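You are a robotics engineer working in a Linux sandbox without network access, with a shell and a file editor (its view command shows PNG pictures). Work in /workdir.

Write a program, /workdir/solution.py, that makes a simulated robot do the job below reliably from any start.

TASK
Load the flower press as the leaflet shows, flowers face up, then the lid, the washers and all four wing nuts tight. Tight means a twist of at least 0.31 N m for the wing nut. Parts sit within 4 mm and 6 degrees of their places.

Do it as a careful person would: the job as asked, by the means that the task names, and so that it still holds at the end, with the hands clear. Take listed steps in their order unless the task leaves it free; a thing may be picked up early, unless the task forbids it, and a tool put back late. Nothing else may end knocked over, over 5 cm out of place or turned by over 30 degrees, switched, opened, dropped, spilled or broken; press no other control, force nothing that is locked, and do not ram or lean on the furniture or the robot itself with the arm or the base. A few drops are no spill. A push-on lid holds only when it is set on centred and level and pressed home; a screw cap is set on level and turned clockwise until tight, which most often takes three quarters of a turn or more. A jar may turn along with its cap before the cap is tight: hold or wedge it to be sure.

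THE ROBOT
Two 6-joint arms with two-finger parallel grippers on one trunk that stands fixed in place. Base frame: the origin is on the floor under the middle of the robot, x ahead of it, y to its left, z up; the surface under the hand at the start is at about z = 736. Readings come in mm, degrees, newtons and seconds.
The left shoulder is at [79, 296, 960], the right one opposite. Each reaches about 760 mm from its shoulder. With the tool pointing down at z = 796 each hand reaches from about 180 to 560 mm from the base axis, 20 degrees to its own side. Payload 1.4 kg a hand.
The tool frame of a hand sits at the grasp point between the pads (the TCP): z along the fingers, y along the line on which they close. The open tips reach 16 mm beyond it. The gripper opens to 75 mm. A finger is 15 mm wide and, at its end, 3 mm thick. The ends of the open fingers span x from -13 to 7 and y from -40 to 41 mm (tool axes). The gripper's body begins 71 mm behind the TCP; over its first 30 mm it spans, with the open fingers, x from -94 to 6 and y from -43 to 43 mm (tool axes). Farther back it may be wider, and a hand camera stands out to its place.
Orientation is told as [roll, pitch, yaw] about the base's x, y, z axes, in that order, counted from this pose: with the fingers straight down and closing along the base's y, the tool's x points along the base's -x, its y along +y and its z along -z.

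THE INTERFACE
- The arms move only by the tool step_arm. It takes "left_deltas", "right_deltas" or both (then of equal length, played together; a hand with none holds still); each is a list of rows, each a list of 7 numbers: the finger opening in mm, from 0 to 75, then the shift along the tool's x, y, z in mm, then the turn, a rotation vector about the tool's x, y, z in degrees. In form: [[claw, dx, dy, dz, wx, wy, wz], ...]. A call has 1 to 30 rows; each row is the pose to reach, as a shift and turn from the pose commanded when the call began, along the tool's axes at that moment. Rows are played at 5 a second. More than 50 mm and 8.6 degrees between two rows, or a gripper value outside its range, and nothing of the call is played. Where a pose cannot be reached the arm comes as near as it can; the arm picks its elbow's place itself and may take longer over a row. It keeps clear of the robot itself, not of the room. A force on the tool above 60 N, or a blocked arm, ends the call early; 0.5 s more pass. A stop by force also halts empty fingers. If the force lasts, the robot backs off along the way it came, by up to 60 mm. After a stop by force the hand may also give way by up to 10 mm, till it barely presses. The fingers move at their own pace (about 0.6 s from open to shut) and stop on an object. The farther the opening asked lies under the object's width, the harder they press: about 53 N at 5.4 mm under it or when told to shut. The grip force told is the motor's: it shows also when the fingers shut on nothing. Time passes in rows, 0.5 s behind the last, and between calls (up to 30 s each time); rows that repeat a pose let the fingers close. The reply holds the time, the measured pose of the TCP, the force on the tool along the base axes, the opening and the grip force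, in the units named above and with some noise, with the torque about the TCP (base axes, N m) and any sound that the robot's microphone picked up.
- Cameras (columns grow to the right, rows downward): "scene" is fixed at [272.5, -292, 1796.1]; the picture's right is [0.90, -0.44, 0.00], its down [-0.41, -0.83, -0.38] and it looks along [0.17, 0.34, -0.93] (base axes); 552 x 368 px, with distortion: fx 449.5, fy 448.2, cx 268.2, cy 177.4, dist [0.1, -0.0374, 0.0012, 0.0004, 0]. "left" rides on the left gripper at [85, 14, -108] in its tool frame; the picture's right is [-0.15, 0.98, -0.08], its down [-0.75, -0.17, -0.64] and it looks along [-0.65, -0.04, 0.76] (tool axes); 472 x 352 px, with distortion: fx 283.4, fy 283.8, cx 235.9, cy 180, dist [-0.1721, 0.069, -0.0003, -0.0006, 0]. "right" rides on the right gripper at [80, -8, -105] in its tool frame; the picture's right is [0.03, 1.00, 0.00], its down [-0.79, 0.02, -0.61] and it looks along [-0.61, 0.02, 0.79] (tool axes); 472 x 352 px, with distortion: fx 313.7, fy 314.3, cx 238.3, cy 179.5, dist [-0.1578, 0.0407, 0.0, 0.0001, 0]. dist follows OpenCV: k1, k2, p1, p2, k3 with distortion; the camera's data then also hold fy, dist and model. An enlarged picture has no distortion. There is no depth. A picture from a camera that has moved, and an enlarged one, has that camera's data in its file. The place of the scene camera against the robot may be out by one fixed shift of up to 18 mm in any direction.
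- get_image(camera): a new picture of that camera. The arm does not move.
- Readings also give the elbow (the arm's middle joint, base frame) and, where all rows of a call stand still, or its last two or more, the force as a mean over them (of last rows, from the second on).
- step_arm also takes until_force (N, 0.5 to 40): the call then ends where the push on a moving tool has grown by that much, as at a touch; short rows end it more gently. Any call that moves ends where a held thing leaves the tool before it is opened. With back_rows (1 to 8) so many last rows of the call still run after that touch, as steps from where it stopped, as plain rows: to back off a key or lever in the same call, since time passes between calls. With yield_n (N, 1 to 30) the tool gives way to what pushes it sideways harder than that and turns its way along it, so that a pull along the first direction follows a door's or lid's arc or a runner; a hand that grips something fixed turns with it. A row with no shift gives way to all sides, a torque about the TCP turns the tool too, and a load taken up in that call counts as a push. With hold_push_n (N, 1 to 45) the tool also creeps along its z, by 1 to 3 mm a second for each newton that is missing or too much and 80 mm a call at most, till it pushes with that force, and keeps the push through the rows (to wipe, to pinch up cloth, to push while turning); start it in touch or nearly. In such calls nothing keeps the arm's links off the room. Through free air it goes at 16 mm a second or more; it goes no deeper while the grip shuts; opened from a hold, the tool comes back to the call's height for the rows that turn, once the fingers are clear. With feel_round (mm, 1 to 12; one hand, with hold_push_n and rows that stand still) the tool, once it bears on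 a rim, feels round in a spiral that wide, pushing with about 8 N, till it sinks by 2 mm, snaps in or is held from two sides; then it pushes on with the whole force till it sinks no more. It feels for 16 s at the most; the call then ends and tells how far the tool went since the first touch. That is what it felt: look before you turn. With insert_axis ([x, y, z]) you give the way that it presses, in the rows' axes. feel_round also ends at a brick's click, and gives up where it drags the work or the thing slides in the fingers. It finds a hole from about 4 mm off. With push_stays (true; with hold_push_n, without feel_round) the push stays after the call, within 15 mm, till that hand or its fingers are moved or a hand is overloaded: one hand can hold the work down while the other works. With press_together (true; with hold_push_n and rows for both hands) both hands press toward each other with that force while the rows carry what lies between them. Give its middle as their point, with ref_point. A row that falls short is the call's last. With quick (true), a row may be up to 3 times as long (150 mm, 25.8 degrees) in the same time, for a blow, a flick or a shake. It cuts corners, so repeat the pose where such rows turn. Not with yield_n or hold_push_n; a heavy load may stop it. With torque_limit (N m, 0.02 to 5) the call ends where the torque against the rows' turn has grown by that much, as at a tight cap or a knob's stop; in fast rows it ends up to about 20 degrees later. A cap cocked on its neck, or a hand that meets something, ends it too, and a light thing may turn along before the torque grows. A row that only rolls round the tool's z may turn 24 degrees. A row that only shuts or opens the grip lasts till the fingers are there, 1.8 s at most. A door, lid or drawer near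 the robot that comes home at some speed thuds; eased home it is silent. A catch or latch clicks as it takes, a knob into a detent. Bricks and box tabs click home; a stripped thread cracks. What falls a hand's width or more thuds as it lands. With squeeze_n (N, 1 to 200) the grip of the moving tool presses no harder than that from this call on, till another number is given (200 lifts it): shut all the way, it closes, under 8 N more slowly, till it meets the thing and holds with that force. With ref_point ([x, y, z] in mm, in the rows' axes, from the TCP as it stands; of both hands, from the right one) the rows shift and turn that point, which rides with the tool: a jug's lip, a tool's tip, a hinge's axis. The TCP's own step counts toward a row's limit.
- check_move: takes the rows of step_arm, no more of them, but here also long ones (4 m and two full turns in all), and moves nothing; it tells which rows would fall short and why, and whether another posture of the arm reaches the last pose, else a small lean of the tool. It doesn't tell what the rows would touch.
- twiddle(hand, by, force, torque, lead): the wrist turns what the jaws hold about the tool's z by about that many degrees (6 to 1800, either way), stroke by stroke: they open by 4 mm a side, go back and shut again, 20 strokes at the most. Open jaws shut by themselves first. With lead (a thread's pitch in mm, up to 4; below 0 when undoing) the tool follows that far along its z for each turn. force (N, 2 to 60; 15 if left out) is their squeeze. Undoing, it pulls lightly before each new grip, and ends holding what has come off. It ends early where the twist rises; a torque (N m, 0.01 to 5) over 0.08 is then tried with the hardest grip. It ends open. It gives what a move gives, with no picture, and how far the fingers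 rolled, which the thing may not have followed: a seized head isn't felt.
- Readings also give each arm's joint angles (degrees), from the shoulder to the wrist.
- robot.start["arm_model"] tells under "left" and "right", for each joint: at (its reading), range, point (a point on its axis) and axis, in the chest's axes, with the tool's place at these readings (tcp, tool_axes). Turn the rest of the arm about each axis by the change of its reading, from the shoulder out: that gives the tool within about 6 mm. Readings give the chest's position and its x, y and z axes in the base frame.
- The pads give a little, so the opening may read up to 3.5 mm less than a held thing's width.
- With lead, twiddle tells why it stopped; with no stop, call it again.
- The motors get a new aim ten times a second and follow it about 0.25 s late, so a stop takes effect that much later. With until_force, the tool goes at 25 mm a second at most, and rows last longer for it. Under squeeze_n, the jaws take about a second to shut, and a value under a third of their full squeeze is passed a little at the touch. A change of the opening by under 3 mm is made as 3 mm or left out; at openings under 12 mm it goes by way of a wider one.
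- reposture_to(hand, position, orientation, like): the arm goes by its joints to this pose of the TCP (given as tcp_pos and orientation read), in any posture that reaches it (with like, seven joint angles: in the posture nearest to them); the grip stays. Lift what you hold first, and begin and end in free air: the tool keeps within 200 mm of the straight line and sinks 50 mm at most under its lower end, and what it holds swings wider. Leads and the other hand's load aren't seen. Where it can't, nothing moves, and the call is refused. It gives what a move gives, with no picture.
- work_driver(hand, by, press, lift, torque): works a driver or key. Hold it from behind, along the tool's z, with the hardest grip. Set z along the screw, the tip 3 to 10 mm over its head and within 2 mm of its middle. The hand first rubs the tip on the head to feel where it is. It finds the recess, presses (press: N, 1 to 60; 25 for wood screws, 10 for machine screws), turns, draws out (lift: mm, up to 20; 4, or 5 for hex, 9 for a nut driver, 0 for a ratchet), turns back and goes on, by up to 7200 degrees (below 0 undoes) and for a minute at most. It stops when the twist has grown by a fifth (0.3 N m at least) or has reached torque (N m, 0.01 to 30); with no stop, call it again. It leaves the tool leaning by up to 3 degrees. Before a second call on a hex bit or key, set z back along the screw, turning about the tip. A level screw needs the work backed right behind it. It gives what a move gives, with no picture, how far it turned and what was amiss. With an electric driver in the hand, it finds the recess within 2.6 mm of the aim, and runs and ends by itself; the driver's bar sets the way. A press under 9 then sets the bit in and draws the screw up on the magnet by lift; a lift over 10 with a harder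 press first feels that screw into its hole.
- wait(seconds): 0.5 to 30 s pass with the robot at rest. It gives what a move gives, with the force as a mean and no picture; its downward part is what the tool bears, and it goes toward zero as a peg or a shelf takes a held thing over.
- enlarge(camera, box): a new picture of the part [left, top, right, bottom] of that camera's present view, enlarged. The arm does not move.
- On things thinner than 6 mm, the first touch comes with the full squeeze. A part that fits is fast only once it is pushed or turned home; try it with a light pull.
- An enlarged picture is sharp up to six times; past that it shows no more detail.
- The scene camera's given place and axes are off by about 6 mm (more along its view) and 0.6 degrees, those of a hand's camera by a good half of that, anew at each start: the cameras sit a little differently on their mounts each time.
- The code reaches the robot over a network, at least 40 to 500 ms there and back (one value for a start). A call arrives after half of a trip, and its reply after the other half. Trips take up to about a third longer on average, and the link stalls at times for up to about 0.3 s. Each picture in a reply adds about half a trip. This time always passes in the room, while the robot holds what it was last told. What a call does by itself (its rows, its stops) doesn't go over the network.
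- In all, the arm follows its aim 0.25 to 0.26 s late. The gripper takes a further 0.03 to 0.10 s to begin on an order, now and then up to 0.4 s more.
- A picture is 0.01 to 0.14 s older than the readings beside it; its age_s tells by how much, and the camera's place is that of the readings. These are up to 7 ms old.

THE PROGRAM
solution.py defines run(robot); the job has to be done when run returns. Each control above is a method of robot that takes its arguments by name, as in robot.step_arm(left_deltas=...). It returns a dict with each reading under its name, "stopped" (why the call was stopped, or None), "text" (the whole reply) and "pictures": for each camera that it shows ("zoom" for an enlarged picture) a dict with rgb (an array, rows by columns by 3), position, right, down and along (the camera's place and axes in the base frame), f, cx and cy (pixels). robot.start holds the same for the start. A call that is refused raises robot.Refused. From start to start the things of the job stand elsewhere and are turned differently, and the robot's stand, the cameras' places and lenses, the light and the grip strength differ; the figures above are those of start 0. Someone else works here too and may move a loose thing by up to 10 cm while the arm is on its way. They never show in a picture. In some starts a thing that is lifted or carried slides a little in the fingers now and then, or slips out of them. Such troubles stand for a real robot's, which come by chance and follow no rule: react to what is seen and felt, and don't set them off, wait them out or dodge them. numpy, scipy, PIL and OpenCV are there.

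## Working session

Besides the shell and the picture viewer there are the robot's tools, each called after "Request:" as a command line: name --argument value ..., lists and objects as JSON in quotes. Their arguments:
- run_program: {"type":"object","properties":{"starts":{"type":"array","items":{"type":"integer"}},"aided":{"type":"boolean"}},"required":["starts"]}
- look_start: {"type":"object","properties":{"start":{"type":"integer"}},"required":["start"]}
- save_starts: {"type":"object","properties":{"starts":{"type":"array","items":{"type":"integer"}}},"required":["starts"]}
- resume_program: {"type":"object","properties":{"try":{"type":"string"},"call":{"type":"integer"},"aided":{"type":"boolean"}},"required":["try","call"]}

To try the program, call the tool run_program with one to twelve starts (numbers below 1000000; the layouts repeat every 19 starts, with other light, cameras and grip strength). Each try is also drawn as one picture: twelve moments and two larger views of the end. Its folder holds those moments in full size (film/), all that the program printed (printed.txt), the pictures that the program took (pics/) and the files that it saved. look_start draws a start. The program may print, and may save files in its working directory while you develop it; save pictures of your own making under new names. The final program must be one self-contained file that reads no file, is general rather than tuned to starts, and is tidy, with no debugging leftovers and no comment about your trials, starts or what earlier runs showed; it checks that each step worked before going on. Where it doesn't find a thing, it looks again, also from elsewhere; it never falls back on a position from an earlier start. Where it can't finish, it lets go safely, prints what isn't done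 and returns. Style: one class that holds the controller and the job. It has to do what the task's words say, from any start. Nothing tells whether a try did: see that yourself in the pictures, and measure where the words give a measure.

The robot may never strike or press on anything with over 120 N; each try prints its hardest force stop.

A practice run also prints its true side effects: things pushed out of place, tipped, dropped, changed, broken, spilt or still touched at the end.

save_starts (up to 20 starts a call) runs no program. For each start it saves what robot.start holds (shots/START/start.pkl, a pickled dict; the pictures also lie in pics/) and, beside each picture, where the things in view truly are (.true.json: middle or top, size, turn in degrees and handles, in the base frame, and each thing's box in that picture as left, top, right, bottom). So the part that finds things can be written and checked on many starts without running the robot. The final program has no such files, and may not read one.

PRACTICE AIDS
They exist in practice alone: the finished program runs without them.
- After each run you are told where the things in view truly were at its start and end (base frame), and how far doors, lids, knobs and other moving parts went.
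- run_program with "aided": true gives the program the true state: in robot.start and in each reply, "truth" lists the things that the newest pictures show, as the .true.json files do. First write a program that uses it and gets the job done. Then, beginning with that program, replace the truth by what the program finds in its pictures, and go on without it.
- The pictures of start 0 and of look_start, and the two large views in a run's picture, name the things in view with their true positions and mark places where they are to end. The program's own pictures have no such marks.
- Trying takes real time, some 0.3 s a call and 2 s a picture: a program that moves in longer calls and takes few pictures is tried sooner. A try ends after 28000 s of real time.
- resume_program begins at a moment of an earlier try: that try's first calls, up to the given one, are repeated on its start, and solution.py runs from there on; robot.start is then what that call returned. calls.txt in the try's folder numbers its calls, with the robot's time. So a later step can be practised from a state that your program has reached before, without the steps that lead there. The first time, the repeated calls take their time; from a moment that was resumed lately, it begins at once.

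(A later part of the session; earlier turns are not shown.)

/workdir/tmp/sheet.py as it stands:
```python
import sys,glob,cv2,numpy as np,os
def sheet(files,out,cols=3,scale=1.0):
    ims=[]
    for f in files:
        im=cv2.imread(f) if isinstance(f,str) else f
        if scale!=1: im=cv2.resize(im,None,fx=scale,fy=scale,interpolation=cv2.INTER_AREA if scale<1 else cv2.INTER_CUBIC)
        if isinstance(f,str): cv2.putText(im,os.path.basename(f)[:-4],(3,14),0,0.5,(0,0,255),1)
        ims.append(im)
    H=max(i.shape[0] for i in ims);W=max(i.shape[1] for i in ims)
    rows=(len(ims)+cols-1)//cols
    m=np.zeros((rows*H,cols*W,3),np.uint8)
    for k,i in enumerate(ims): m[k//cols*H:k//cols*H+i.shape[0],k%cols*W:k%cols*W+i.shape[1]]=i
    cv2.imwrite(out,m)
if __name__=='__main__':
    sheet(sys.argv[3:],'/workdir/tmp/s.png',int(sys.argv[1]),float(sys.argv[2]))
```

```bash
cd /workdir && cut -c1-220 runs/033_start21/log.txt | head -60; cat src/55_find.py
```

```text
28 1926 [0.37 0.97] 737.1797057050363
20 2268 [0.23 0.66] 737.2605736997472
8 2732 [0.25 0.66] 737.549447092993
3 2557 [0.24 0.58] 737.6047479964418
[-2.64  0.11  0.92  1.62 -0.84 -3.92  0.81 -1.79 -1.31 -0.06 -0.77  0.38  0.7  -1.48  0.21  0.38 -0.02]
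[ 2.83  0.34  0.13 -3.8   1.73 -0.36 -0.81  1.79  1.41 -0.08 -0.64  3.83  0.12  5.7  -0.19 -0.05  0.06]
5
[0.19 0.1  0.13 0.12 0.04 0.29 1.43 1.08 1.12 0.05 0.05 0.59 0.2  0.35 0.03 0.18 0.23 1.13]
CK STEP calibrate 92 t=142 real=250
leaflet 0.8096185922622681 [0.3  0.02 0.01] [0.1  0.45 0.13]
   spot lid 0.64 0.91 [ 547.26 -125.42  768.73] 141 1
   spot card 0.70 0.97 [488.34 411.33 753.09] 82 0
   spot card 0.83 0.98 [561.24 399.51 753.18] 87 0
   spot card 0.80 0.97 [385.4  285.71 753.45] 87 0
   spot card 0.76 0.96 [463.06 272.43 752.93] 93 0
   spot card 0.75 0.98 [533.24 258.8  753.27] 89 0
   spot card 0.85 0.93 [638.03 384.66 753.07] 80 0
   spot card 0.82 0.95 [610.99 247.71 753.56] 87 0
   spot base 0.36 0.90 [500.27  84.13 776.04] 74 0
   spot nut 0.43 0.71 [ 401.83 -224.93  746.24] 161 121
   spot nut 0.48 0.81 [ 364.01 -132.85  745.53] -22 94
   spot nut 0.50 0.80 [398.03 -58.83 745.55] 77 93
   spot nut 0.50 0.82 [ 418.24 -198.69  750.21] -38 2
CK STEP get_to_know 176 t=291 real=443
site [335. -10.] 55.0
grasp tray [510.39 332.91 744.35] ('left', [(np.float64(-144.89821093784704), 70, 5), 90, 0, 0, 0], 26, '3.0')
   settled [-0.53 -0.07  0.14 -0.21 -0.2   0.2 ] [-24.82  37.81 107.89  32.27  91.51  56.51]
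   settled [-0.43  0.69  0.18 -0.21 -0.2   0.26] [-24.82  37.81 107.89  32.27  91.51  56.51]
  seized 3.5 [ 4.32 -0.95 -0.21  0.26  0.29 -0.34]
  dragged [-4.99 -6.73  0.57 -0.98  0.63 -2.99]
  dragged [-3.38 -5.84  0.48 -0.84  0.35 -2.99]
  dragged [-3.38 -5.84  0.48 -0.84  0.35 -2.99]
grasp tray [438.75 314.26 744.35] ('left', [(np.float64(-144.89821093784704), 70, 5), 90, 0, 0, 0], 26, '3.1')
   settled [-0.11 -0.    0.02 -0.2   0.07 -0.12] [-26.39  24.22 132.21  21.31  91.29  59.99]
   settled [-0.22  0.55  0.04 -0.18  0.06 -0.5 ] [-27.23  24.21 132.16  21.37  91.29  58.91]
  seized 3.5 [ 1.1   0.77 -0.01  0.14 -0.13 -0.1 ]
  dragged [-1.25 -4.86  0.02 -0.5   0.28 -1.88]
  dragged [-1.25 -4.86  0.02 -0.5   0.28 -1.88]
  dragged [-1.25 -4.86  0.02 -0.5   0.28 -1.88]
grasp tray [430.34 311.89 744.3 ] ('left', [(np.float64(-144.89821093784704), 70, 5), 90, 0, 0, 0], 26, '3.2')
   settled [-0.35 -0.16 -0.07 -0.35 -0.09  0.04] [-26.99  23.59 133.11  21.02  91.57  58.02]
   settled [-0.47 -0.49 -0.07 -0.37 -0.07  0.01] [-27.3   23.61 133.1   20.99  91.61  57.58]
  seized 3.5 [ 0.38 -1.08  0.07  0.37  0.07  0.56]
  dragged [ 0.32 -4.74  0.36 -0.35  0.2  -1.41]
  dragged [ 0.32 -4.74  0.36 -0.35  0.2  -1.41]
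  dragged [ 0.32 -4.74  0.36 -0.35  0.2  -1.41]
grasp tray [427.82 309.98 744.16] ('left', [(np.float64(-144.89821093784704), 70, 5), 90, 0, 0, 0], 26, '3.2')
   settled [-0.01  0.67 -0.02 -0.29 -0.16 -0.01] [-27.65  23.5  133.48  20.89  91.5   56.3 ]
   settled [-0.54 -0.46 -0.12 -0.29 -0.16  0.1 ] [-27.65  23.5  133.48  20.89  91.5   56.3 ]
  seized 3.5 [0.65 0.71 0.1  0.28 0.16 0.02]
  dragged [ 0.03 -3.71  0.3  -0.35  0.22 -1.6 ]
  dragged [ 0.03 -3.71  0.3  -0.35  0.22 -1.6 ]
  dragged [ 0.03 -3.71  0.3  -0.35  0.22 -1.6 ]
Traceback (most recent call last):
  File "/workdir/dev/harness.py", line 44, in job
    for f in [s.calibrate,s.get_to_know,s.arrange,s.load_cards,s.close_press,s.fasten][first:last]: f(); s.mark('STEP '+f.__name__)
                                                                                                    ~^^
  File "/workdir/dev/fp.py", line 2126, in arrange
    self.shift_tray(self.card_tray, self.tray_berth(self.card_tray, site))
    ~~~~~~~~~~~~~~~^^^^^^^^^^^^^^^^^^^^^^^^^^^^^^^^^^^^^^^^^^^^^^^^^^^^^^^

    KIT = {"lid": 1, "base": 1, "card": 7, "nut": 4, "washer": 4}
    DOUBTFUL = 4
    WORKPLACE = np.array([460.0, 60.0]), np.array([320.0, 540.0])

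    def survey(self, rows, arms):
        """Pictures of the table from above, in rows at these distances from the robot."""
        views = []
        for arm in arms:
            columns = range(530, 50, -90) if arm is self.left else range(0, -400, -95)
            for number, x in enumerate(rows):
                for y in columns[::(-1) ** number]:
                    self.peer(arm, np.array([x, y, self.table]), 340, 90)
                    views.append(self.look(arm))
        return views

    def loose(self, kind):
        return [thing for thing in self.things if thing.kind == kind]

    def lacks(self, kind):
        """Whether a part of a kind is unaccounted for; one that escaped many grasps may not be what it seems."""
        sure = [thing for thing in self.loose(kind) if len(thing.tried) < self.DOUBTFUL]
        return len(sure) + len(self.on_press(kind)) < self.KIT[kind]

    def find_trays(self, views):
        """The two blue trays, the left one first."""
        top = self.overhead(views, np.array([480, 60, self.table + self.TRAY_TOP]), (320, 580), 2.0)
        blue = blur(top.tone[..., 1] - top.tone[..., 0], 0.7)
        level = 0.6 * np.percentile(blue[top.known], 93)
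        found = []
        for contour in cv2.findContours((blue > level).astype(np.uint8), cv2.RETR_EXTERNAL, cv2.CHAIN_APPROX_NONE)[0]:
            box = cv2.minAreaRect(contour)
            if 105 < min(box[1]) and max(box[1]) < 175:
                corners = self.lift(top, cv2.boxPoints(box), self.table + self.TRAY_TOP)
                frame = pose(spin(wrap(bearing(corners[1] - corners[0]), 90)), np.r_[corners.mean(0)[:2], self.table])
                found.append(self.make_tray(frame, *np.ptp(apply(inverse(frame), corners), axis=0)[:2]))
        return sorted(found, key=lambda tray: -tray.frame[1, 3])

    def guesses(self, kind, views):
        """Things of a kind that the pictures may show anywhere on the table, the likeliest first."""
        middle, half = self.WORKPLACE
        if kind == "nut":
            top = self.overhead(views, np.r_[middle, self.table + 8], half, 1.5, self.press_bulk())
            yellow = -blur(top.tone[..., 1], 1)
            yellow -= np.maximum(cv2.morphologyEx(yellow, cv2.MORPH_OPEN, disc(9)), -0.25)
            mass = blur(np.maximum(yellow - 0.08, 0) * (top.tone[..., 0] > -0.15), 5)
            peaks = np.argwhere((mass == cv2.dilate(mass, disc(9))) & (mass > 0.015))
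            places = self.lift(top, peaks[np.argsort(-mass[tuple(peaks.T)]), ::-1], self.table + 8)
            return [self.make_thing(kind, pose(None, place - 8 * UP)) for place in places if place[0] < 655][:16]
        thing = self.make_thing(kind, pose(None, np.r_[middle, self.table + self.TRAY_TOP * (kind != "base")]))
        stances = [pose(spin(yaw), thing.frame[:3, 3]) for yaw in range(0, 180, 180 if kind == "washer" else 4)]
        found, unsized = [], kind in ("lid", "card") and not self.press
        for score, frame in self.scan(thing, views, stances, half, 6 + 3 * self.KIT[kind]):
            thing = self.make_thing(kind, frame)
            corners = apply(frame, self.corners(thing))
            best = sorted(views, key=lambda view: norm(view.frame[:3, 3] - frame[:3, 3])
                          - 200 * self.in_sight(view, corners).mean())
            found.append((score + self.fit(thing, best[:2], [3, 3, 1, 0, 0, 3, 0.02 * unsized]), thing))
        self.dbg = found  # DEV
        return [thing for merit, thing in sorted(found, key=lambda pair: -pair[0]) if merit > 0.7]

    def clashes(self, thing):
        """Whether a thing would be where another is known to be."""
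        place = self.middle(thing)
        for other in self.things if thing is self.press else self.others(thing):
            if other is thing or (thing is self.press and other.frame[2, 3] > self.table + 17):
                continue
            if other.kind == "tray" and thing.kind != "base":
                continue
            if other.kind in ("nut", "washer"):
                if thing.kind in ("nut", "washer") and norm((self.middle(other) - place)[:2]) < 11:
                    return True
            elif self.outside(other, place) < {"nut": -3, "washer": -3, "card": 12}.get(thing.kind, 25):
                if place[2] < self.top_of(other) + 0.5 or thing.kind in ("base", "lid"):
                    return True
        return False

    def stances(self, thing, heights):
        """Poses in which a thing may rest at its place, on ground of these heights."""
        step = {"washer": 180, "nut": 12}.get(thing.kind, 4)
        turns = [spin(yaw) @ rot([tilt, 0, 0]) @ spin(roll)
                 for tilt, roll in thing.rests for yaw in range(0, 360 if tilt else 180, step)]
        return [self.resting(thing, turn, np.r_[self.middle(thing)[:2], height]) for height in heights for turn in turns]

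    def resting(self, thing, turn, place):
        """The pose in which a thing, turned so, has its middle above a place and its lowest point level with it."""
        corners = self.corners(thing) @ turn.T
        return pose(turn, place - np.r_[(corners.min(0) + corners.max(0))[:2] / 2, corners[:, 2].min()])

    def underside(self, thing):
        """The height of the ground on which a thing rests."""
        lowest = apply(thing.frame, self.corners(thing))[:, 2].min()
        return min(self.grounds(thing), key=lambda height: abs(height - lowest))

    def grounds(self, thing):
        """The heights at which a thing may have come to rest at its place."""
        heights, bare = [], True
        for other in self.others(thing) if thing.kind not in ("base", "tray") else []:
            beyond = self.outside(other, self.middle(thing))
            if other.kind == "tray" and beyond < 5:
                levels = {"nut": [self.TRAY_FLOOR], "washer": [self.TRAY_TOP, self.TRAY_FLOOR]}
                heights += [self.table + level for level in levels.get(thing.kind, [self.TRAY_TOP])]
                bare &= beyond > -5
            elif other.kind in ("base", "lid", "card") and beyond < 0:
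                heights.append(self.top_of(other))
        return heights + [self.table] * bool(bare)

    @staticmethod
    def top_of(thing):
        return apply(thing.frame, thing.parts[1].points * thing.scale)[:, 2].mean()

    def read_face(self, card, view):
        """What a card shows, or None; turns its +x toward the flower's head or the fern's tip."""
        def detail(image):
            fine, coarse = (blur(image * seen, sigma) / (blur(seen, sigma) + 1e-6) for sigma in (2.5, 5))
            return np.float32(np.tanh(8 * (fine - coarse)) * seen)

        top = self.overhead([view], self.middle(card), 70, 1.0)
        x, y = np.mgrid[-56:57, -22:23]
        pixels = self.project(top, apply(card.frame, np.dstack([x, y, 0 * x + self.CARD]) * card.scale))
        seen, tone = self.sample(1.0 * top.known, pixels)[..., 0].round(), self.sample(top.tone, pixels)
        if hasattr(view, 'dev'): seen, tone = view.dev  # DEV
        if seen.mean() < 0.6:
            return None
        leaves = 1.0 * (np.hypot((x + 11.5 + 8.5 * np.sign(y)) / 1.4, np.abs(y) - 8) < 5)
        petals = np.abs(np.hypot(x - 33, y) - 9.5) < 5.5
        drawings = {"daisy": leaves - petals / 2, "pansy": leaves + petals, "fern": (x > -37) & (9 * np.abs(y) < 52 - x)}
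        darkness = np.pad(detail(-tone[..., 2]), 6)
        likeness, face, way = max(
            (cv2.matchTemplate(darkness, detail(drawing[::way, ::way]), cv2.TM_CCORR_NORMED).max(), face, way)
            for face, drawing in drawings.items() for way in (1, -1))
        colours = tone[seen > 0][:, :2]
        paper = np.median(colours, axis=0)
        self.dbg = likeness, paper[0] - paper[1], np.percentile(norm(colours - paper), 92), np.linalg.norm(darkness), way  # DEV
        if likeness > 0.58:
            card.frame = card.frame @ pose(spin(90 - 90 * way))
            return face
        return "spacer" if paper[0] > paper[1] and np.percentile(norm(colours - paper), 92) < 0.2 else None

    def looks_right(self, thing, view):
        """Whether a thing has its own colour where it is taken to be."""
        if thing.kind == "card":
            face = self.read_face(thing, view)
            thing.face = thing.face or face
            return face is not None and face == thing.face
        if thing.kind not in ("nut", "washer"):
            return True
        pixels = self.project(view, apply(thing.frame, self.corners(thing)))
        blue = np.percentile(self.sample(self.tone(view), 0.8 * pixels[:, None] + 0.2 * pixels[::5])[..., 1], 15)
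        self.dbg = blue  # DEV
        return (blue < -0.2) == (thing.kind == "nut")

    def spot(self, thing, views, half=18, heights=None):
        """Finds a thing near its last place in close pictures; tells whether it is there."""
        last, found = thing.frame, []
        small = thing.kind in ("nut", "washer")
        tilt = {"lid": 1.5, "nut": 3.0}.get(thing.kind, 0.0)
        stances = self.stances(thing, heights or [self.underside(thing)])
        for score, frame in self.scan(thing, views[:1], stances, half, 6):
            reversed_ = frame[2, 2] > 0.5 and frame[:, 0] @ last[:, 0] < 0
            thing.frame = frame @ pose(spin(180 * reversed_))
            agreeing = views[:1] + [self.aligned(view, thing) for view in views[1:]]
            support = self.fit(thing, agreeing, [2, 2, 0.3, tilt, tilt, 4], 3 if small else 5, slack=1.0)
            print('   spot', thing.kind, '%.2f %.2f' % (score, support), self.middle(thing), '%.0f %.0f' % (bearing(thing.frame[:, 0]), lean(thing.frame))) if not found else 0  # DEV
            sure = support > max(0.58, small * (0.95 - score)) and (score > 0.3 or thing.kind != "washer")
            if sure and not self.clashes(thing) and any(self.looks_right(thing, view) for view in agreeing):
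                discord = norm((agreeing[-1].frame - views[-1].frame)[:3, 3])
                found.append((support + score - discord / 100 - 0.2 * self.unlikely(thing), thing.frame))
                if found[-1][0] >= max(f[0] for f in found): self.spotted = score, support  # DEV
        thing.frame = max(found, key=lambda pair: pair[0])[1] if found else last
        return bool(found)

    def aligned(self, view, thing):
        """A view with its camera shifted a little, so that it shows a thing where that is taken to be."""
        for _, frame in self.scan(thing, [view], [thing.frame], 8, 1):
            return Record(**{**vars(view), "frame": shifted(view.frame, (thing.frame - frame)[:3, 3])})
        return view

    def unlikely(self, thing):
        """Whether a washer would be level with its rail but beside it, or right at the rail but lower."""
        if thing.kind != "washer":
            return False
        x, y, z = apply(inverse(self.parts_tray.frame), thing.frame[:3, 3])
        return (abs(x - self.WASHER_RAIL) < 8 and abs(y) < 105) != (abs(z - self.TRAY_TOP) < 4)

    def close_up(self, arm, thing, margin=22):
        return self.look(arm, self.around(self.middle(thing), np.abs(self.corners(thing)[:, 0]).max() + margin))

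    def inspect(self, arm, thing, half=18):
        """Looks at a thing from above and from aside; tells whether it is within a distance of its place."""
        views = []
        for yaw, slant in ((90, 0), (0, 24)):
            self.peer(arm, self.middle(thing), 265 + half, yaw, slant)
            views.append(self.close_up(arm, thing, half + 6))
        if thing.kind == "nut":
            thing.rests = self.NUT_RESTS
        there = any(self.spot(thing, order, half, self.grounds(thing)) for order in (views, views[::-1]))
        tilt = min((tilt for tilt, _ in thing.rests), key=lambda tilt: abs(tilt - lean(thing.frame)))
        thing.rests = [rest for rest in thing.rests if rest[0] == tilt]
        return there

    def find_again(self, thing, half, arm=None):
        """Tells whether a loose thing is within a distance of its last place, and forgets it otherwise."""
        there = self.inspect(arm or self.nearer_arm(self.middle(thing)), thing, half)
        if not there:
            self.forget(thing)
        return there

    def forget(self, thing):
        self.things = [other for other in self.things if other is not thing]

    def nearer_arm(self, place):
        return min(self.arms, key=lambda arm: norm(place[:2] - arm.shoulder[:2]))

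    def take_stock(self, kinds, rows, arms=None):
        """Looks over the table for the trays and for the missing things of these kinds."""
        views = self.survey(rows, arms or self.arms)
        for tray in self.find_trays(views):
            known = [other for other in self.loose("tray") if self.outside(other, tray.frame[:3, 3]) < 50]
            if known:
                self.relocate(known[0], tray.frame)
            else:
                self.things.append(tray)
        for kind in kinds:
            on_lid = [self.make_thing(kind, self.press.frame @ pose(None, [x, y, 60]))
                      for x, y in product((-52, 0, 52), (-20, 20)) if self.on_press("lid")]
            for thing in self.guesses(kind, views) + on_lid if self.lacks(kind) else []:
                if self.lacks(kind) and not self.clashes(thing):
                    if self.inspect(self.nearer_arm(self.middle(thing)), thing, 25):
                        self.things.append(thing)
            if kind == "card" and self.loose(kind) and not self.press:
                self.rescale(np.median([card.scale for card in self.loose(kind)]) - 0.01)

    def rescale(self, scale):
        self.scale = scale
        for thing in self.things:
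            if thing.kind != "tray":
                thing.scale = scale
```

View /workdir/runs/033_start21/film.png

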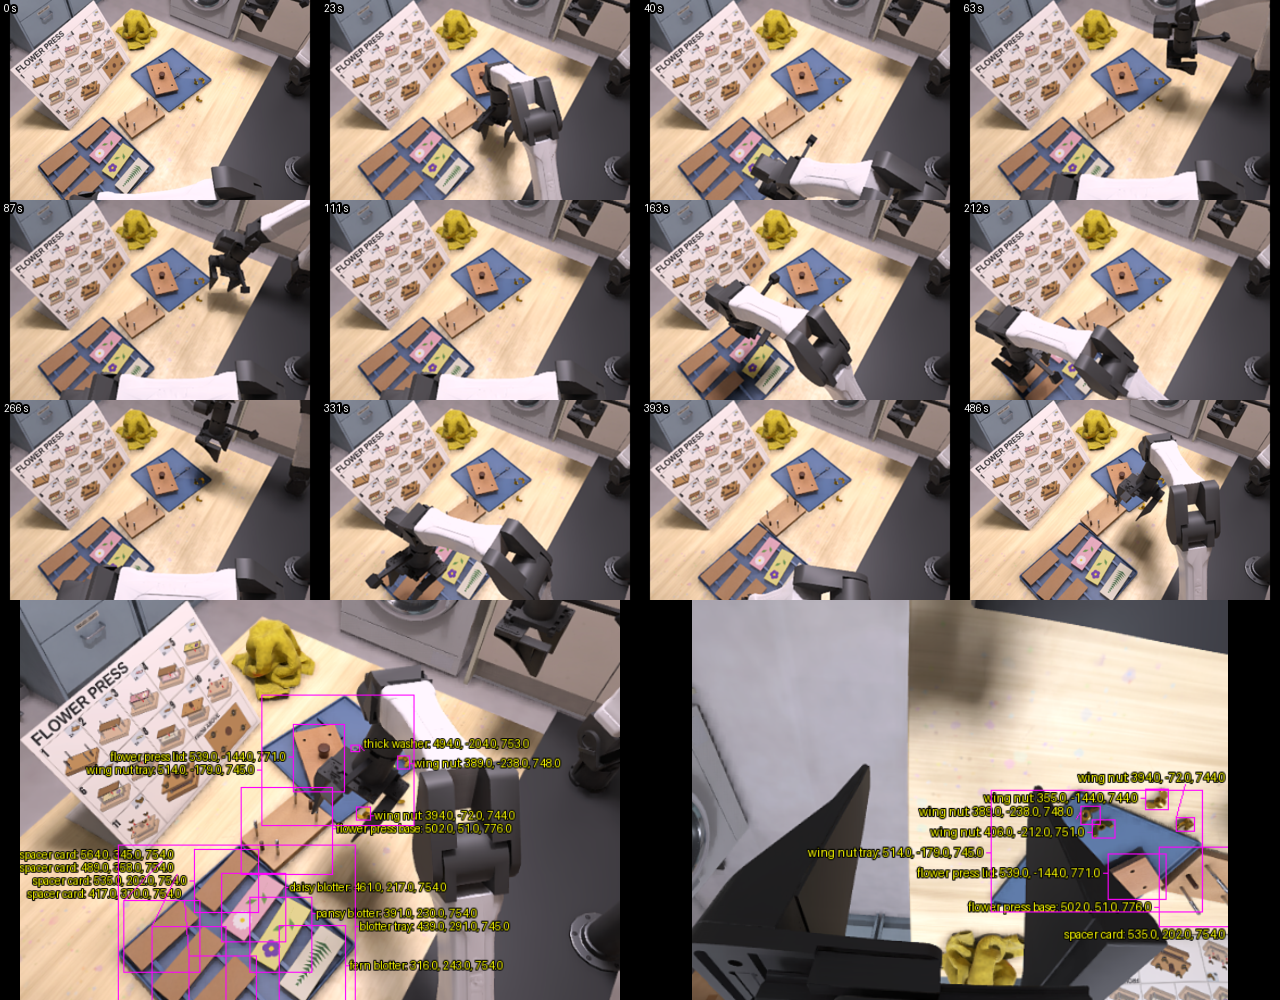

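```bash
cd /workdir && awk '/^CK nut/{n++} n>=2' runs/033_start24/log.txt | grep -v settled | cut -c1-170 | head -120
```

```text
CK nut 1085 t=1441 real=2127
grasp nut [ 520.01 -262.76  755.31] ('right', [(0, 0, 6.5), 0, 14, 0, 0], 18, '8.7')
   spot nut 0.24 0.41 [ 482.79 -280.71  751.39] -80 107
   spot nut 0.24 0.27 [ 483.66 -293.15  753.6 ] -83 92
   spot nut 0.22 0.38 [ 483.11 -284.96  752.55] -84 106
   spot nut 0.22 0.38 [ 484.24 -289.88  752.57] -83 106
   spot nut 0.21 0.41 [ 483.75 -286.43  751.44] -79 107
   spot nut 0.21 0.34 [ 482.77 -281.99  752.44] -75 107
grasp nut [220.69  58.92 751.79] ('left', [(0, 0, 11.5), 0, 12, 0, 0], 18, '9.8')
   spot nut 0.59 0.89 [220.09  58.98 751.84] -0 1
   spot nut 0.61 0.91 [221.31  59.24 751.75] 1 1
grasp nut [261.31  59.24 751.75] ('left', [(0, 0, 6.5), 0, 14, 15, 0], 18, '8.0')
grasp nut [258.9   72.92 751.75] ('left', [(0, 0, 6.5), 0, 14, 15, 0], 18, '8.0')
grasp nut [251.95  84.95 751.75] ('left', [(0, 0, 6.5), 0, 14, 15, 0], 18, '8.0')
grasp nut [241.31  93.88 751.75] ('left', [(0, 0, 6.5), 0, 14, 15, 0], 18, '8.1')
grasp nut [228.25  98.63 751.75] ('left', [(0, 0, 6.5), 0, 14, 0, 0], 18, '8.3')
grasp nut [214.36  98.63 751.75] ('left', [(0, 0, 6.5), 0, 14, 0, 0], 18, '8.6')
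grasp nut [201.31  93.88 751.75] ('left', [(0, 0, 6.5), 0, 14, 0, 0], 18, '8.9')
grasp nut [190.67  84.95 751.75] ('left', [(0, 0, 6.5), 0, 14, 0, 0], 18, '9.4')
grasp nut [183.72  72.92 751.75] ('left', [(0, 0, 6.5), 0, 14, 0, 0], 18, '10.0')
grasp nut [181.31  59.24 751.75] ('left', [(0, 0, 6.5), 0, 14, 0, 0], 18, '10.3')
grasp nut [183.72  45.56 751.75] ('left', [(0, 0, 6.5), 0, 14, 0, 0], 18, '10.0')
grasp nut [190.67  33.53 751.75] ('left', [(0, 0, 6.5), 0, 14, 0, 0], 18, '9.4')
grasp nut [201.31  24.6  751.75] ('left', [(0, 0, 6.5), 0, 14, 0, 0], 18, '8.9')
grasp nut [214.36  19.84 751.75] ('left', [(0, 0, 6.5), 0, 14, 0, 0], 18, '8.6')
grasp nut [228.25  19.84 751.75] ('left', [(0, 0, 6.5), 0, 14, 15, 0], 18, '8.4')
grasp nut [241.31  24.6  751.75] ('left', [(0, 0, 6.5), 0, 14, 15, 0], 18, '8.1')
grasp nut [251.95  33.53 751.75] ('left', [(0, 0, 6.5), 0, 14, 15, 0], 18, '8.4')
grasp nut [258.9   45.56 751.75] ('left', [(0, 0, 6.5), 0, 14, 15, 0], 18, '8.0')
draw 5.5 [-20.    34.64   0.  ] (-0.0, 180.0)
   spot nut 0.61 0.87 [205.8   86.64 751.73] -0 1
grasp nut [205.8   86.64 751.73] ('left', [(0, 0, 6.5), 0, 14, 0, 0], 18, '11.7')
   spot nut 0.12 0.32 [222.77  87.01 751.92] 90 4
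   spot nut 0.12 0.32 [222.48  92.88 751.92] -23 5
   spot nut 0.62 0.88 [205.84  86.81 751.79] 0 1
   spot nut 0.44 0.87 [ 533.5  -201.92  755.34] 64 1
   spot nut 0.24 0.48 [593.44 174.31 755.48] 5 3
   spot nut 0.24 0.45 [583.19 172.87 755.44] 4 1
   spot nut 0.24 0.42 [603.55 175.78 755.45] 4 2
   spot nut 0.23 0.44 [619.88 178.88 755.45] 5 2
   spot nut 0.23 0.45 [625.84 179.22 755.43] 4 2
   spot nut 0.23 0.44 [610.05 176.86 755.47] 4 2
   spot nut 0.25 0.33 [609.18 212.23 754.84] -159 91
   spot nut 0.25 0.37 [598.83 208.64 754.37] -154 94
   spot nut 0.25 0.36 [590.2  208.73 754.24] -153 95
   spot nut 0.24 0.36 [619.61 213.35 754.75] -157 92
   spot nut 0.24 0.37 [583.08 207.23 754.14] -155 96
   spot nut 0.23 0.36 [625.96 214.66 754.61] -152 92
   spot nut 0.20 0.48 [197.91  94.91 749.  ] 129 116
   spot nut 0.20 0.45 [198.88  94.88 748.49] 108 120
   spot nut 0.19 0.36 [195.4   84.84 748.51] -178 120
   spot nut 0.19 0.43 [217.25  85.33 749.05] -179 115
   spot nut 0.18 0.50 [217.26  87.94 751.3 ] -2 91
   spot nut 0.17 0.47 [197.71  94.77 750.76] 127 95
   spot nut 0.21 0.48 [197.36  95.22 749.1 ] 129 115
   spot nut 0.20 0.35 [194.98  85.05 748.78] -179 117
   spot nut 0.19 0.42 [217.48  85.29 749.07] -179 115
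   spot nut 0.18 0.45 [198.91  94.83 748.51] 108 120
   spot nut 0.18 0.47 [217.75  88.05 750.93] -3 94
   spot nut 0.17 0.47 [197.89  99.23 748.54] -84 120
   spot nut 0.32 0.46 [164.3   17.55 750.41] 92 90
   spot nut 0.31 0.44 [164.53  18.25 750.97] 97 94
   spot nut 0.30 0.39 [154.99  48.05 749.51] 84 96
   spot nut 0.30 0.44 [164.34  22.66 750.38] 92 91
   spot nut 0.30 0.37 [155.35  48.31 751.03] 88 93
   spot nut 0.29 0.46 [164.18  13.37 749.89] 90 101
   spot nut 0.32 0.44 [164.36  17.71 750.22] 94 91
   spot nut 0.32 0.35 [154.86  51.69 749.48] 83 96
   spot nut 0.32 0.39 [155.05  52.06 750.56] 86 96
   spot nut 0.31 0.44 [164.48  18.62 750.88] 97 94
   spot nut 0.30 0.43 [164.52  22.88 750.84] 97 94
   spot nut 0.30 0.40 [155.02  26.57 749.53] 84 96
   spot nut 0.31 0.65 [342.19 -12.69 803.29] -174 98
   spot nut 0.31 0.60 [341.05 -12.76 802.14] -171 98
   spot nut 0.29 0.65 [339.97 -12.01 803.5 ] 174 97
   spot nut 0.28 0.45 [339.77 -10.7  802.77] 145 94
   spot nut 0.28 0.41 [354.69 -12.73 803.7 ] -109 95
   spot nut 0.28 0.61 [344.06 -10.74 804.63] -131 88
   spot nut 0.30 0.43 [347.88  -3.38 803.88] -124 94
   spot nut 0.30 0.29 [356.97  -5.14 803.8 ] -112 94
   spot nut 0.28 0.36 [343.04  -1.   803.51] 70 96
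   spot nut 0.28 0.61 [342.92  -7.92 804.13] -170 92
   spot nut 0.27 0.19 [352.64 -11.68 803.54] 49 96
   spot nut 0.27 0.24 [377.14 -36.67 791.24] 42 99
   spot nut 0.35 0.56 [339.71  -4.44 804.14] -3 92
   spot nut 0.31 0.62 [339.06 -10.33 802.41] 122 97
   spot nut 0.31 0.49 [342.9   -6.37 802.06] -39 115
   spot nut 0.31 0.54 [341.6   -5.36 802.39] -22 96
   spot nut 0.29 0.52 [337.57 -10.91 803.26] 132 90
   spot nut 0.29 0.52 [340.06  -4.24 802.85] -3 93
   spot nut 0.28 0.27 [341.23   3.24 803.73] 142 95
   spot nut 0.28 0.25 [341.4    2.16 802.14] 141 98
   spot nut 0.26 0.44 [341.13  -3.63 803.63] 29 95
   spot nut 0.25 0.26 [340.98   3.52 803.72] 138 94
   spot nut 0.25 0.36 [346.5  -19.82 803.84] 108 94
   spot nut 0.25 0.57 [339.07  -6.46 804.03] -44 92
grasp nut [ 533.5  -201.92  755.34] ('right', [(0, 0, 6.5), 0, 14, 15, 0], 18, '11.4')
   spot nut 0.41 0.93 [ 531.22 -198.03  755.46] 64 0
  seized 2.3 [ 0.59  0.38  0.12  0.26  0.02 -0.93]
   held 0.94 1 [ 0.03 -0.02 -0.05  0.38  0.5  -0.41] 2.3
   held 0.94 1 [ 0.19 -0.01 -0.3   0.51  0.46  0.07] 2.3
   stud 0.95 [-0.25  0.74] 2.0
   bring 71.4 [-0.   -0.26 -0.03  0.12  0.59  0.19] 1203
   held 0.95 1 [ 0.    0.01 -0.02  0.08 -0.19 -0.01] 2.3
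   stud 0.89 [ 0.28 -0.76] 0.8617696577609877
   off [-0.58  1.21 -1.19  0.02  0.76  0.33]
   bring 71.4 [-0.01  0.01 -0.78 -0.32  0.52  0.31] 1207
   held 0.95 1 [-0.07  0.01  0.1  -0.07 -0.04  0.05] 2.3
   stud 0.85 [ 0.43 -0.02] 0.8761349869649848
   off [ 0.59 -0.1  -0.69 -0.4   0.48  0.23]
   bring 67.9 [ 0.14  0.04 -0.03 -0.47  0.6   0.12] 1211
   bring 60.9 [-0.18  0.23  0.02 -0.05  0.25 -0.13] 1212
   held 0.95 1 [ 0.37 -0.19 -0.76  0.2   0.04 -0.24] 2.7
   stud 0.87 [0.8  0.37] 1.6208986370349976
  gate -8.6 -8.4 [-0.62 -0.06 -0.14 -0.43 -0.14  0.57] [-1.4  -0.9  -1.6  -0.03 -0.09  0.02] 1214
   nut 0.94 [ 52.07 -28.16  65.89] 0.7 press [341.06 -12.   744.68] 55.5 1219
CK nut 1220 t=1700 real=2455
   spot nut 0.24 0.49 [587.47 173.27 755.48] 5 2
   spot nut 0.24 0.45 [581.76 172.54 755.44] 4 1
   spot nut 0.24 0.44 [596.76 175.14 755.45] 5 5
```

View /workdir/runs/033_start24/film.png

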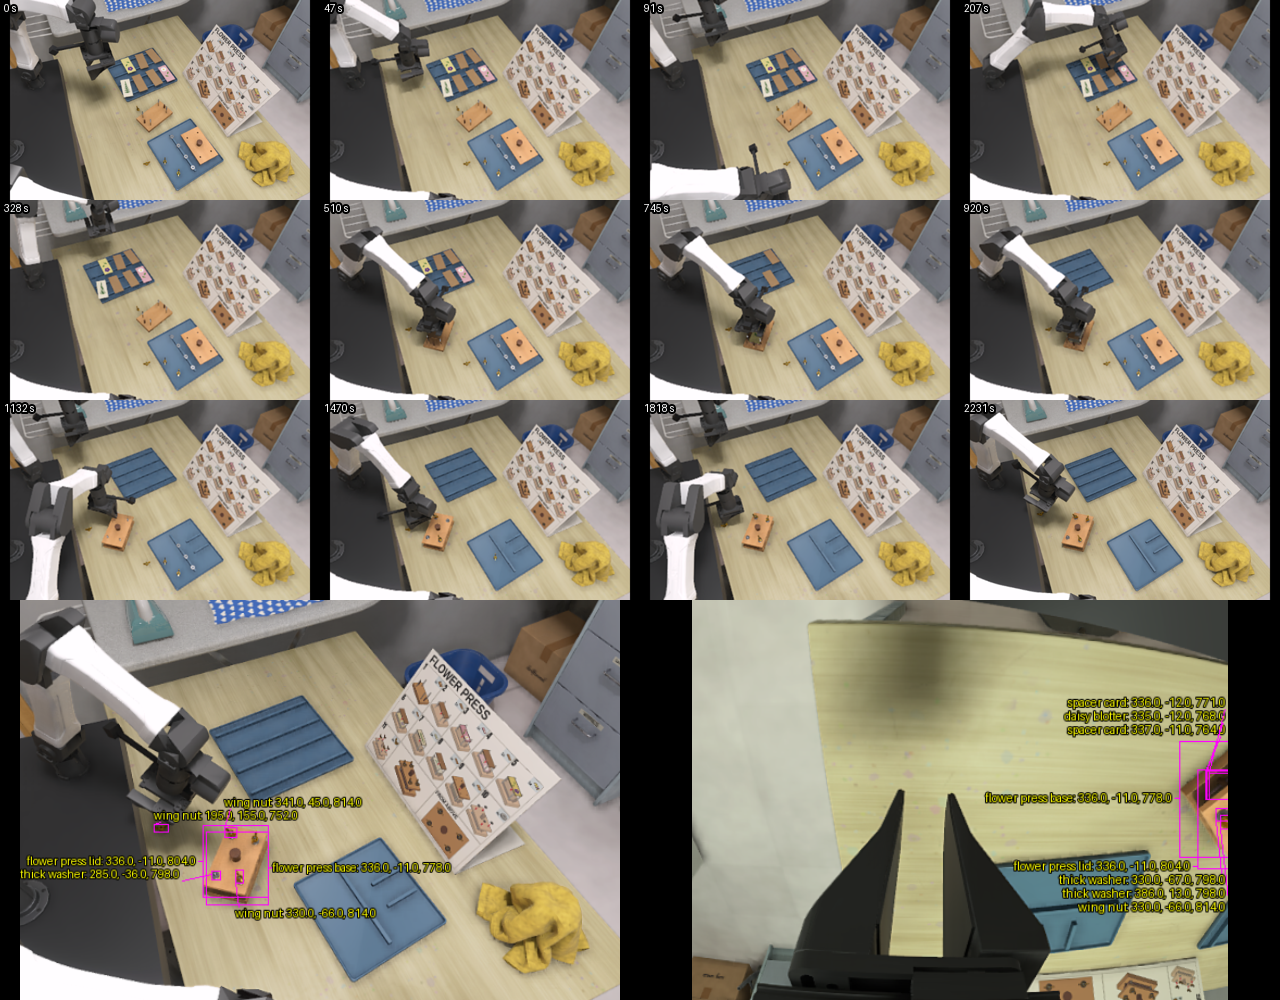

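```bash
cd /workdir && grep -n -A5 'grasp nut \[2[012]' runs/033_start24/log.txt | grep -v "grasp nut \[2[3-9]\|grasp nut \[1" | cut -c1-150 | head -40; grep -n berth runs/033_start24/log.txt; cat tmp/pv.py; cat src/50_fit.py
```

```text
363:grasp nut [221.45  59.53 751.72] ('left', [(0, 0, 6.5), 0, 14, 0, 0], 18, '8.2')
364-   spot nut 0.62 0.91 [220.44  59.18 751.89] 0 1
365-   settled [-0.23 -0.69 -0.32  0.02 -0.21 -0.59] [ 47.76  29.98 119.99  31.41  88.46  44.52]
366-   spot nut 0.60 0.91 [221.68  59.5  751.76] 1 1
367:grasp nut [221.68  59.5  751.76] ('left', [(0, 0, 9), 0, 13, 0, 0], 18, '8.8')
368-   spot nut 0.67 0.90 [220.16  59.28 751.84] -0 1
369-   settled [ 0.38 -0.07  0.98 -0.16 -0.14  0.16] [ 47.86  29.72 120.08  31.67  88.63  45.21]
370-   spot nut 0.57 0.90 [220.69  58.92 751.79] 1 1
371-grasp nut [ 413.26 -182.61  751.87] ('right', [(0, 0, 6.5), 0, 14, 0, 0], 18, '8.3')
372-   spot nut 0.50 0.93 [ 413.02 -180.82  751.87] -2 1
--
436:grasp nut [220.69  58.92 751.79] ('left', [(0, 0, 11.5), 0, 12, 0, 0], 18, '9.8')
437-   spot nut 0.59 0.89 [220.09  58.98 751.84] -0 1
438-   spot nut 0.61 0.91 [221.31  59.24 751.75] 1 1
--
443:grasp nut [228.25  98.63 751.75] ('left', [(0, 0, 6.5), 0, 14, 0, 0], 18, '8.3')
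444:grasp nut [214.36  98.63 751.75] ('left', [(0, 0, 6.5), 0, 14, 0, 0], 18, '8.6')
445:grasp nut [201.31  93.88 751.75] ('left', [(0, 0, 6.5), 0, 14, 0, 0], 18, '8.9')
451:grasp nut [201.31  24.6  751.75] ('left', [(0, 0, 6.5), 0, 14, 0, 0], 18, '8.9')
452:grasp nut [214.36  19.84 751.75] ('left', [(0, 0, 6.5), 0, 14, 0, 0], 18, '8.6')
453:grasp nut [228.25  19.84 751.75] ('left', [(0, 0, 6.5), 0, 14, 15, 0], 18, '8.4')
457-draw 5.5 [-20.    34.64   0.  ] (-0.0, 180.0)
458-   spot nut 0.61 0.87 [205.8   86.64 751.73] -0 1
459:grasp nut [205.8   86.64 751.73] ('left', [(0, 0, 6.5), 0, 14, 0, 0], 18, '11.7')
460-   spot nut 0.12 0.32 [222.77  87.01 751.92] 90 4
461-   spot nut 0.12 0.32 [222.48  92.88 751.92] -23 5
462-   spot nut 0.62 0.88 [205.84  86.81 751.79] 0 1
463-   spot nut 0.44 0.87 [ 533.5  -201.92  755.34] 64 1
464-   spot nut 0.24 0.48 [593.44 174.31 755.48] 5 3
--
595:grasp nut [205.84  86.81 751.79] ('right', [(0, 0, 9), 0, 13, 0, 0], 18, '12.1')
596-   spot nut 0.64 0.87 [206.58  86.8  751.79] -0 1
597:grasp nut [206.58  86.8  751.79] ('left', [(0, 0, 6.5), 0, 14, 15, 0], 18, '12.1')
598-   spot nut 0.60 0.86 [205.78  86.58 751.79] 0 1
602:grasp nut [225.78 121.22 751.79] ('right', [(0, 0, 9), 0, 13, 15, 0], 18, '9.3')
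603:grasp nut [212.73 125.98 751.79] ('left', [(0, 0, 9), 0, 13, 15, 0], 18, '9.8')
--
613:grasp nut [212.73  47.19 751.79] ('left', [(0, 0, 9), 0, 13, 15, 0], 18, '9.8')
614:grasp nut [225.78  51.94 751.79] ('left', [(0, 0, 9), 0, 13, 15, 0], 18, '9.3')
617-draw 7.6 [-6.95 39.39  0.  ] (-0.0, 180.0)
40:  berth 0 0.0 0 (np.float64(3.017612125359524), array([234.47,  60.66, 766.23]), 0.6386100972458129)
"""pv.py RUN kind lo hi [cols scale] | RUN kind n1,n2,...  contact sheet of views with nearest truth of kind"""
import sys; sys.path.insert(0,'/workdir/dev'); sys.path.insert(0,'/workdir/tmp')
from harness import *
from sheet import sheet
run,kind=sys.argv[1:3]; V=views(run); a=sys.argv[3:]
if ',' in a[0]: ns=[int(n) for n in a[0].split(',') if n]; a=a[1:]
else: ns=[n for n in V if int(a[0])<=n<=int(a[1])]; a=a[2:]
cols,sc=(int(a[0]),float(a[1])) if a else (5,0.62)
ims=[]
for n in ns[:25]:
    v=V[n]; im=cv2.resize(np.ascontiguousarray(v.rgb[...,::-1]),None,fx=sc,fy=sc,interpolation=cv2.INTER_AREA)
    T=[t for t in v.truth or [] if kind in t['name'] and 'tray' not in t['name']]
    T.sort(key=lambda t:norm(FlowerPress.project(v,t['centre'])-[236,176]))
    txt='%d %s '%(n,v.name[0])+(' '.join('%d'%c for c in T[0]['centre'])+' y%d t%d'%(T[0]['yaw'],T[0]['tilt']) if T else '')
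    cv2.rectangle(im,(0,0),(300,15),(255,255,255),-1); ims.append(label(im,txt))
sheet(ims,'/workdir/tmp/s.png',cols); print(len(ns))
    # ------------------------------------------------------------------ fitting shapes to pictures

    @staticmethod
    def sample(image, pixels):
        """The image's values at these pixels."""
        pixels = np.asarray(pixels, float)
        return np.stack([ndimage.map_coordinates(layer, [pixels[..., 1], pixels[..., 0]], order=1, mode="nearest")
                         for layer in np.atleast_3d(image).transpose(2, 0, 1)], -1)

    def outline(self, thing, view, alone=False):
        """Points on the visible outlines of a thing's parts, and their outward normals in the picture."""
        points, normals = [], []
        for part in thing.parts:
            corners = apply(thing.frame, part.points * thing.scale)
            pixels = self.project(view, corners)
            ring = cv2.convexHull(pixels.astype(np.float32), returnPoints=False).ravel()
            ring = np.r_[ring, ring[0]]
            sides = np.diff(pixels[ring], axis=0)
            along = np.r_[0, np.cumsum(norm(sides))]
            count = int(np.clip(along[-1] / 5, 14, 500))
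            marks = (np.arange(count) + 0.5) * along[-1] / count
            points.append(np.stack([np.interp(marks, along, axis) for axis in corners[ring].T], 1))
            normals.append(unit(sides[np.searchsorted(along, marks) - 1]) @ [[0, -1], [1, 0]])
        points, normals = np.vstack(points), np.vstack(normals)
        seen = self.in_sight(view, points) & ~self.hides(thing, view.frame[:3, 3], points, -0.05)
        for other in [] if alone else self.others(thing):
            if other.kind != "tray" and norm((other.frame - thing.frame)[:3, 3]) < 220:
                seen &= ~self.hides(other, view.frame[:3, 3], points, -0.7)
        return points[seen], normals[seen]

    def edges_near(self, thing, view, reach):
        """For each outline point: how it moves with the thing, and the offsets and strengths of nearby edges."""
        points, normals = self.outline(thing, view)
        pixels = self.project(view, points)
        zoom = view.f / ((points - view.frame[:3, 3]) @ view.frame[:3, 2])
        step = max(0.6, reach * np.median(zoom) / 16) if len(zoom) else 1.0
        steps = np.arange(-19, 20) * step
        image = blur(view.rgb.astype(np.float32) + 10, max(0.8, 0.7 * step))
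        lines = pixels[:, None] + normals[:, None] * steps[:, None]
        sideways = normals[:, None, ::-1] * [1, -1]
        colours = sum(self.sample(image, lines + sideways * aside) for aside in (-2, 0, 2)) / 3
        rise = (colours[:, 4:] - colours[:, :-4]) / ndimage.maximum_filter1d(colours, 11, axis=1)[:, 2:-2]
        change = norm(rise @ [[1.2, 0, 0.13], [-1.2, -1.2, 0.13], [0, 1.2, 0.13]])
        before, here, after = change[:, :-2], change[:, 1:-1], change[:, 2:]
        rest = np.clip((after - before) / (2 * np.abs(2 * here - before - after) + 1e-9), -0.5, 0.5)
        strength = here * ((here > before) & (here >= after))
        flat = (pixels - view.centre) / view.f
        across = np.c_[normals, -(normals * flat).sum(1)] @ view.frame[:3, :3].T
        lever = points - thing.frame[:3, 3]
        slope = np.c_[across, np.radians(np.cross(lever, across)), (lever * across).sum(1), normals]
        return slope, (steps[3:-3] + rest * step) / zoom[:, None], strength, 1 / zoom

    def fit(self, thing, views, spread, reach=5.0, axes=np.eye(3), slack=0.5):
        """Moves a thing until its outline lies on edges of the pictures; returns the share that does.

        The spread tells how far it may be off: shift and turn in the given axes and, if given, scale.
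        The slack tells how far the pictures may disagree with each other.
        """
        spread = np.r_[spread, [0] * (7 - len(spread)), [slack * (len(views) > 1)] * 2 * len(views)] + 1e-5
        prior = np.diag(spread ** -2)
        prior[:6, :6] = np.kron(np.eye(2), axes[:3, :3]) @ prior[:6, :6] @ np.kron(np.eye(2), axes[:3, :3].T)
        frame, scale, change, support = thing.frame, thing.scale, np.zeros(len(spread)), 0.0
        for reach in (reach, reach / 2.5, min(reach / 5, 1.0)):
            slopes, offsets, strength, pixel = zip(*(self.edges_near(thing, view, reach) for view in views))
            own = sparse.block_diag([part[:, 7:] for part in slopes]).toarray()
            slope = np.c_[np.vstack(slopes)[:, :7], own]
            offsets, strength, pixel = np.vstack(offsets), np.vstack(strength), np.concatenate(pixel)[:, None]
            if len(slope) < 12:
                return 0.0
            offsets = offsets + (slope[:, :7] @ change[:7])[:, None]
            clear = strength ** 2 / (strength ** 2 + 0.025 ** 2)
            merit = clear * (strength / (strength.max(1, keepdims=True) + 1e-9)) ** 0.7
            for width in reach * np.geomspace(0.5, 0.15, 10):
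                width = np.maximum(width, np.maximum(0.8 * pixel, 0.2))
                miss = offsets - (slope @ change)[:, None]
                near = np.exp(-0.5 * (miss / width) ** 2)
                share = merit * near
                share /= share.sum(1, keepdims=True) + 0.15
                trust = min(1.0, 60 / len(slope)) / np.minimum(width[:, 0], 1.0) ** 2
                normal = slope.T * (share.sum(1) * trust) @ slope + prior
                change += np.linalg.solve(normal, slope.T @ ((share * miss).sum(1) * trust) - prior @ change)
            thing.frame, thing.scale = nudged(frame, change), scale * (1 + change[6])
            support = (clear * near ** 0.25).max(1).mean()
            self.last = (slope, miss, share, near, clear)  # DEV
        return support

    def best_fit(self, thing, starts, *how, enough=0.72):
        """Fits a thing from one pose after another until it fits well enough; the first is favoured."""
        found = []
        for thing.frame in starts:
            support = self.fit(thing, *how)
            found.append((support - 0.05 * bool(found), support, thing.frame))
            if found[-1][0] > enough:
                break
        _, support, thing.frame = max(found, key=lambda entry: entry[0])
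        self.tries = len(found)  # DEV
        return support

    @staticmethod
    def nearby(thing):
        """A thing's pose, and poses a little to each side of it."""
        return [shifted(thing.frame, (x, y, 0)) for x, y in ((0, 0), (2.5, 0), (-2.5, 0), (0, 2.5), (0, -2.5))]

    def overhead(self, views, middle, half, pitch, screen=None):
        """One picture of the level plane through a place, from the views without the hand and a screening thing."""
        corner = np.asarray(middle, float) - np.r_[np.broadcast_to(half, 2), 0]
        shape = (2 * np.broadcast_to(half, 2) / pitch).astype(int)
        tone, weight = np.zeros((*shape, 3), np.float32), np.zeros(shape, np.float32)
        for view in views:
            free = np.ones(view.rgb.shape[:2], np.uint8)
            for thing in filter(None, (self.hand_at(view.tool, view.opening), screen)):
                for part in thing.parts:
                    pixels = self.project(view, apply(thing.frame, part.points * thing.scale))
                    cv2.fillConvexPoly(free, cv2.convexHull(pixels.astype(np.int32)), 0)
            free = cv2.erode(free, disc(view.f / 100), borderValue=1) * np.pad(free[1:-1, 1:-1], 1)
            inside = np.minimum(cv2.distanceTransform(free, cv2.DIST_L2, 3), 60) / 60
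            smooth = blur(self.tone(view), max(0.3, 0.4 * pitch * view.f / norm(view.frame[:3, 3] - middle)))
            share = self.rectify(view, pose(None, corner), shape, pitch, inside) ** 3
            tone += self.rectify(view, pose(None, corner), shape, pitch, smooth) * share[..., None]
            weight += share
        eye = views[0].frame[:3, 3] if len(views) == 1 else middle + 5000 * UP
        return Record(rgb=tone, tone=tone / (weight[..., None] + 1e-20), known=weight > 1e-5, name=None, tool=None,
                      frame=pose(np.array([[0, 1, 0], [1, 0, 0], [0, 0, -1]]), eye),
                      f=(eye[2] - corner[2]) / pitch, centre=(eye - corner)[1::-1] / pitch)

    def press_bulk(self):
        """The room that the press takes up, once it is known."""
        if not self.press:
            return None
        height = self.press.parts[1].points[:, 2].max()
        return Record(parts=[block(163, 99, 0, height)], frame=self.press.frame, scale=self.scale)

    def scan(self, thing, views, stances, half, count=4):
        """Likely poses of a thing within a distance of its last, best first.

        Its outline is slid over the edges in the views, in each of the given poses.
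        """
        extent = norm(self.corners(thing)).max()
        pitch = np.clip(max(extent / 40, np.max(half) / 500), 0.5, 2.0)
        level = apply(stances[0], thing.parts[1].points.mean(0))[2]
        low = thing is not self.press and max(frame[2, 3] for frame in stances) < self.table + 17
        top = self.overhead(views, np.r_[thing.frame[:2, 3], level], np.add(half, 1.5 * extent), pitch,
                            low and self.press_bulk())
        image = blur(top.tone * np.float32([1, 1, 0.3]), 0.8)
        rise = cv2.Sobel(image, cv2.CV_32F, 1, 0) + 1j * cv2.Sobel(image, cv2.CV_32F, 0, 1)
        power = (np.abs(rise) ** 2).sum(2)
        field = (rise ** 2).sum(2) / (cv2.dilate(power, disc(2)) + 0.1 ** 2)
        field *= ndimage.binary_erosion(top.known, iterations=3)
        size = int(1.5 * extent / pitch)
        last, found = thing.frame, []
        for thing.frame in stances:
            points, normals = self.outline(thing, top, alone=True)
            anchor = self.project(top, np.r_[thing.frame[:2, 3], level])
            cells = np.clip((self.project(top, points) - anchor).round().astype(int) + size, 0, 2 * size)
            kernel = np.zeros((2 * size + 1,) * 2, np.complex64)
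            np.add.at(kernel, tuple(cells.T[::-1]), (normals @ [1, 1j]) ** 2 / len(points))
            score = cv2.filter2D(field.real, -1, kernel.real) + cv2.filter2D(field.imag, -1, kernel.imag)
            for row, column in np.argwhere((score == cv2.dilate(score, np.ones((9, 9)))) & (score > 0.12)):
                place = self.lift(top, [column, row], level)
                if (np.abs(place[:2] - last[:2, 3]) < half).all():
                    found.append((score[row, column], pose(thing.frame, np.r_[place[:2], thing.frame[2, 3]])))
        best = []
        for score, thing.frame in sorted(found, key=lambda pair: -pair[0]):
            if len(best) < count and not self.clashes(thing):
                if all(self.apart(thing, thing.frame, other) > 0.2 * extent for _, other in best):
                    best.append((score, thing.frame))
        thing.frame = last
        return best

    def apart(self, thing, first, second):
        """How far a thing's ends are from each other in two poses, a half turn not counted."""
        reach = np.abs(self.corners(thing)).max(0) * [thing.kind != "washer", 0, 1]
        ends = np.array([reach, [0, 0, 0], reach * [-1, 1, 1]])
        return min(norm(apply(first, ends) - apply(second, order)).max() for order in (ends, ends[::-1]))
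```

```bash
cd /workdir && grep '^CK' runs/033_start24/log.txt | tail -6; N=$(grep '^CK STEP close' runs/033_start24/log.txt | awk '{print $4}'); python3 tmp/pv.py 033_start24 nut $N $((N+36)) 4 0.65
```

```text
CK washer 967 t=1293 real=1934
CK STEP close_press 968 t=1294 real=1935
CK nut 1046 t=1397 real=2063
CK nut 1085 t=1441 real=2127
CK nut 1220 t=1700 real=2455
CK fail 1457 t=2231 real=3106
12
```

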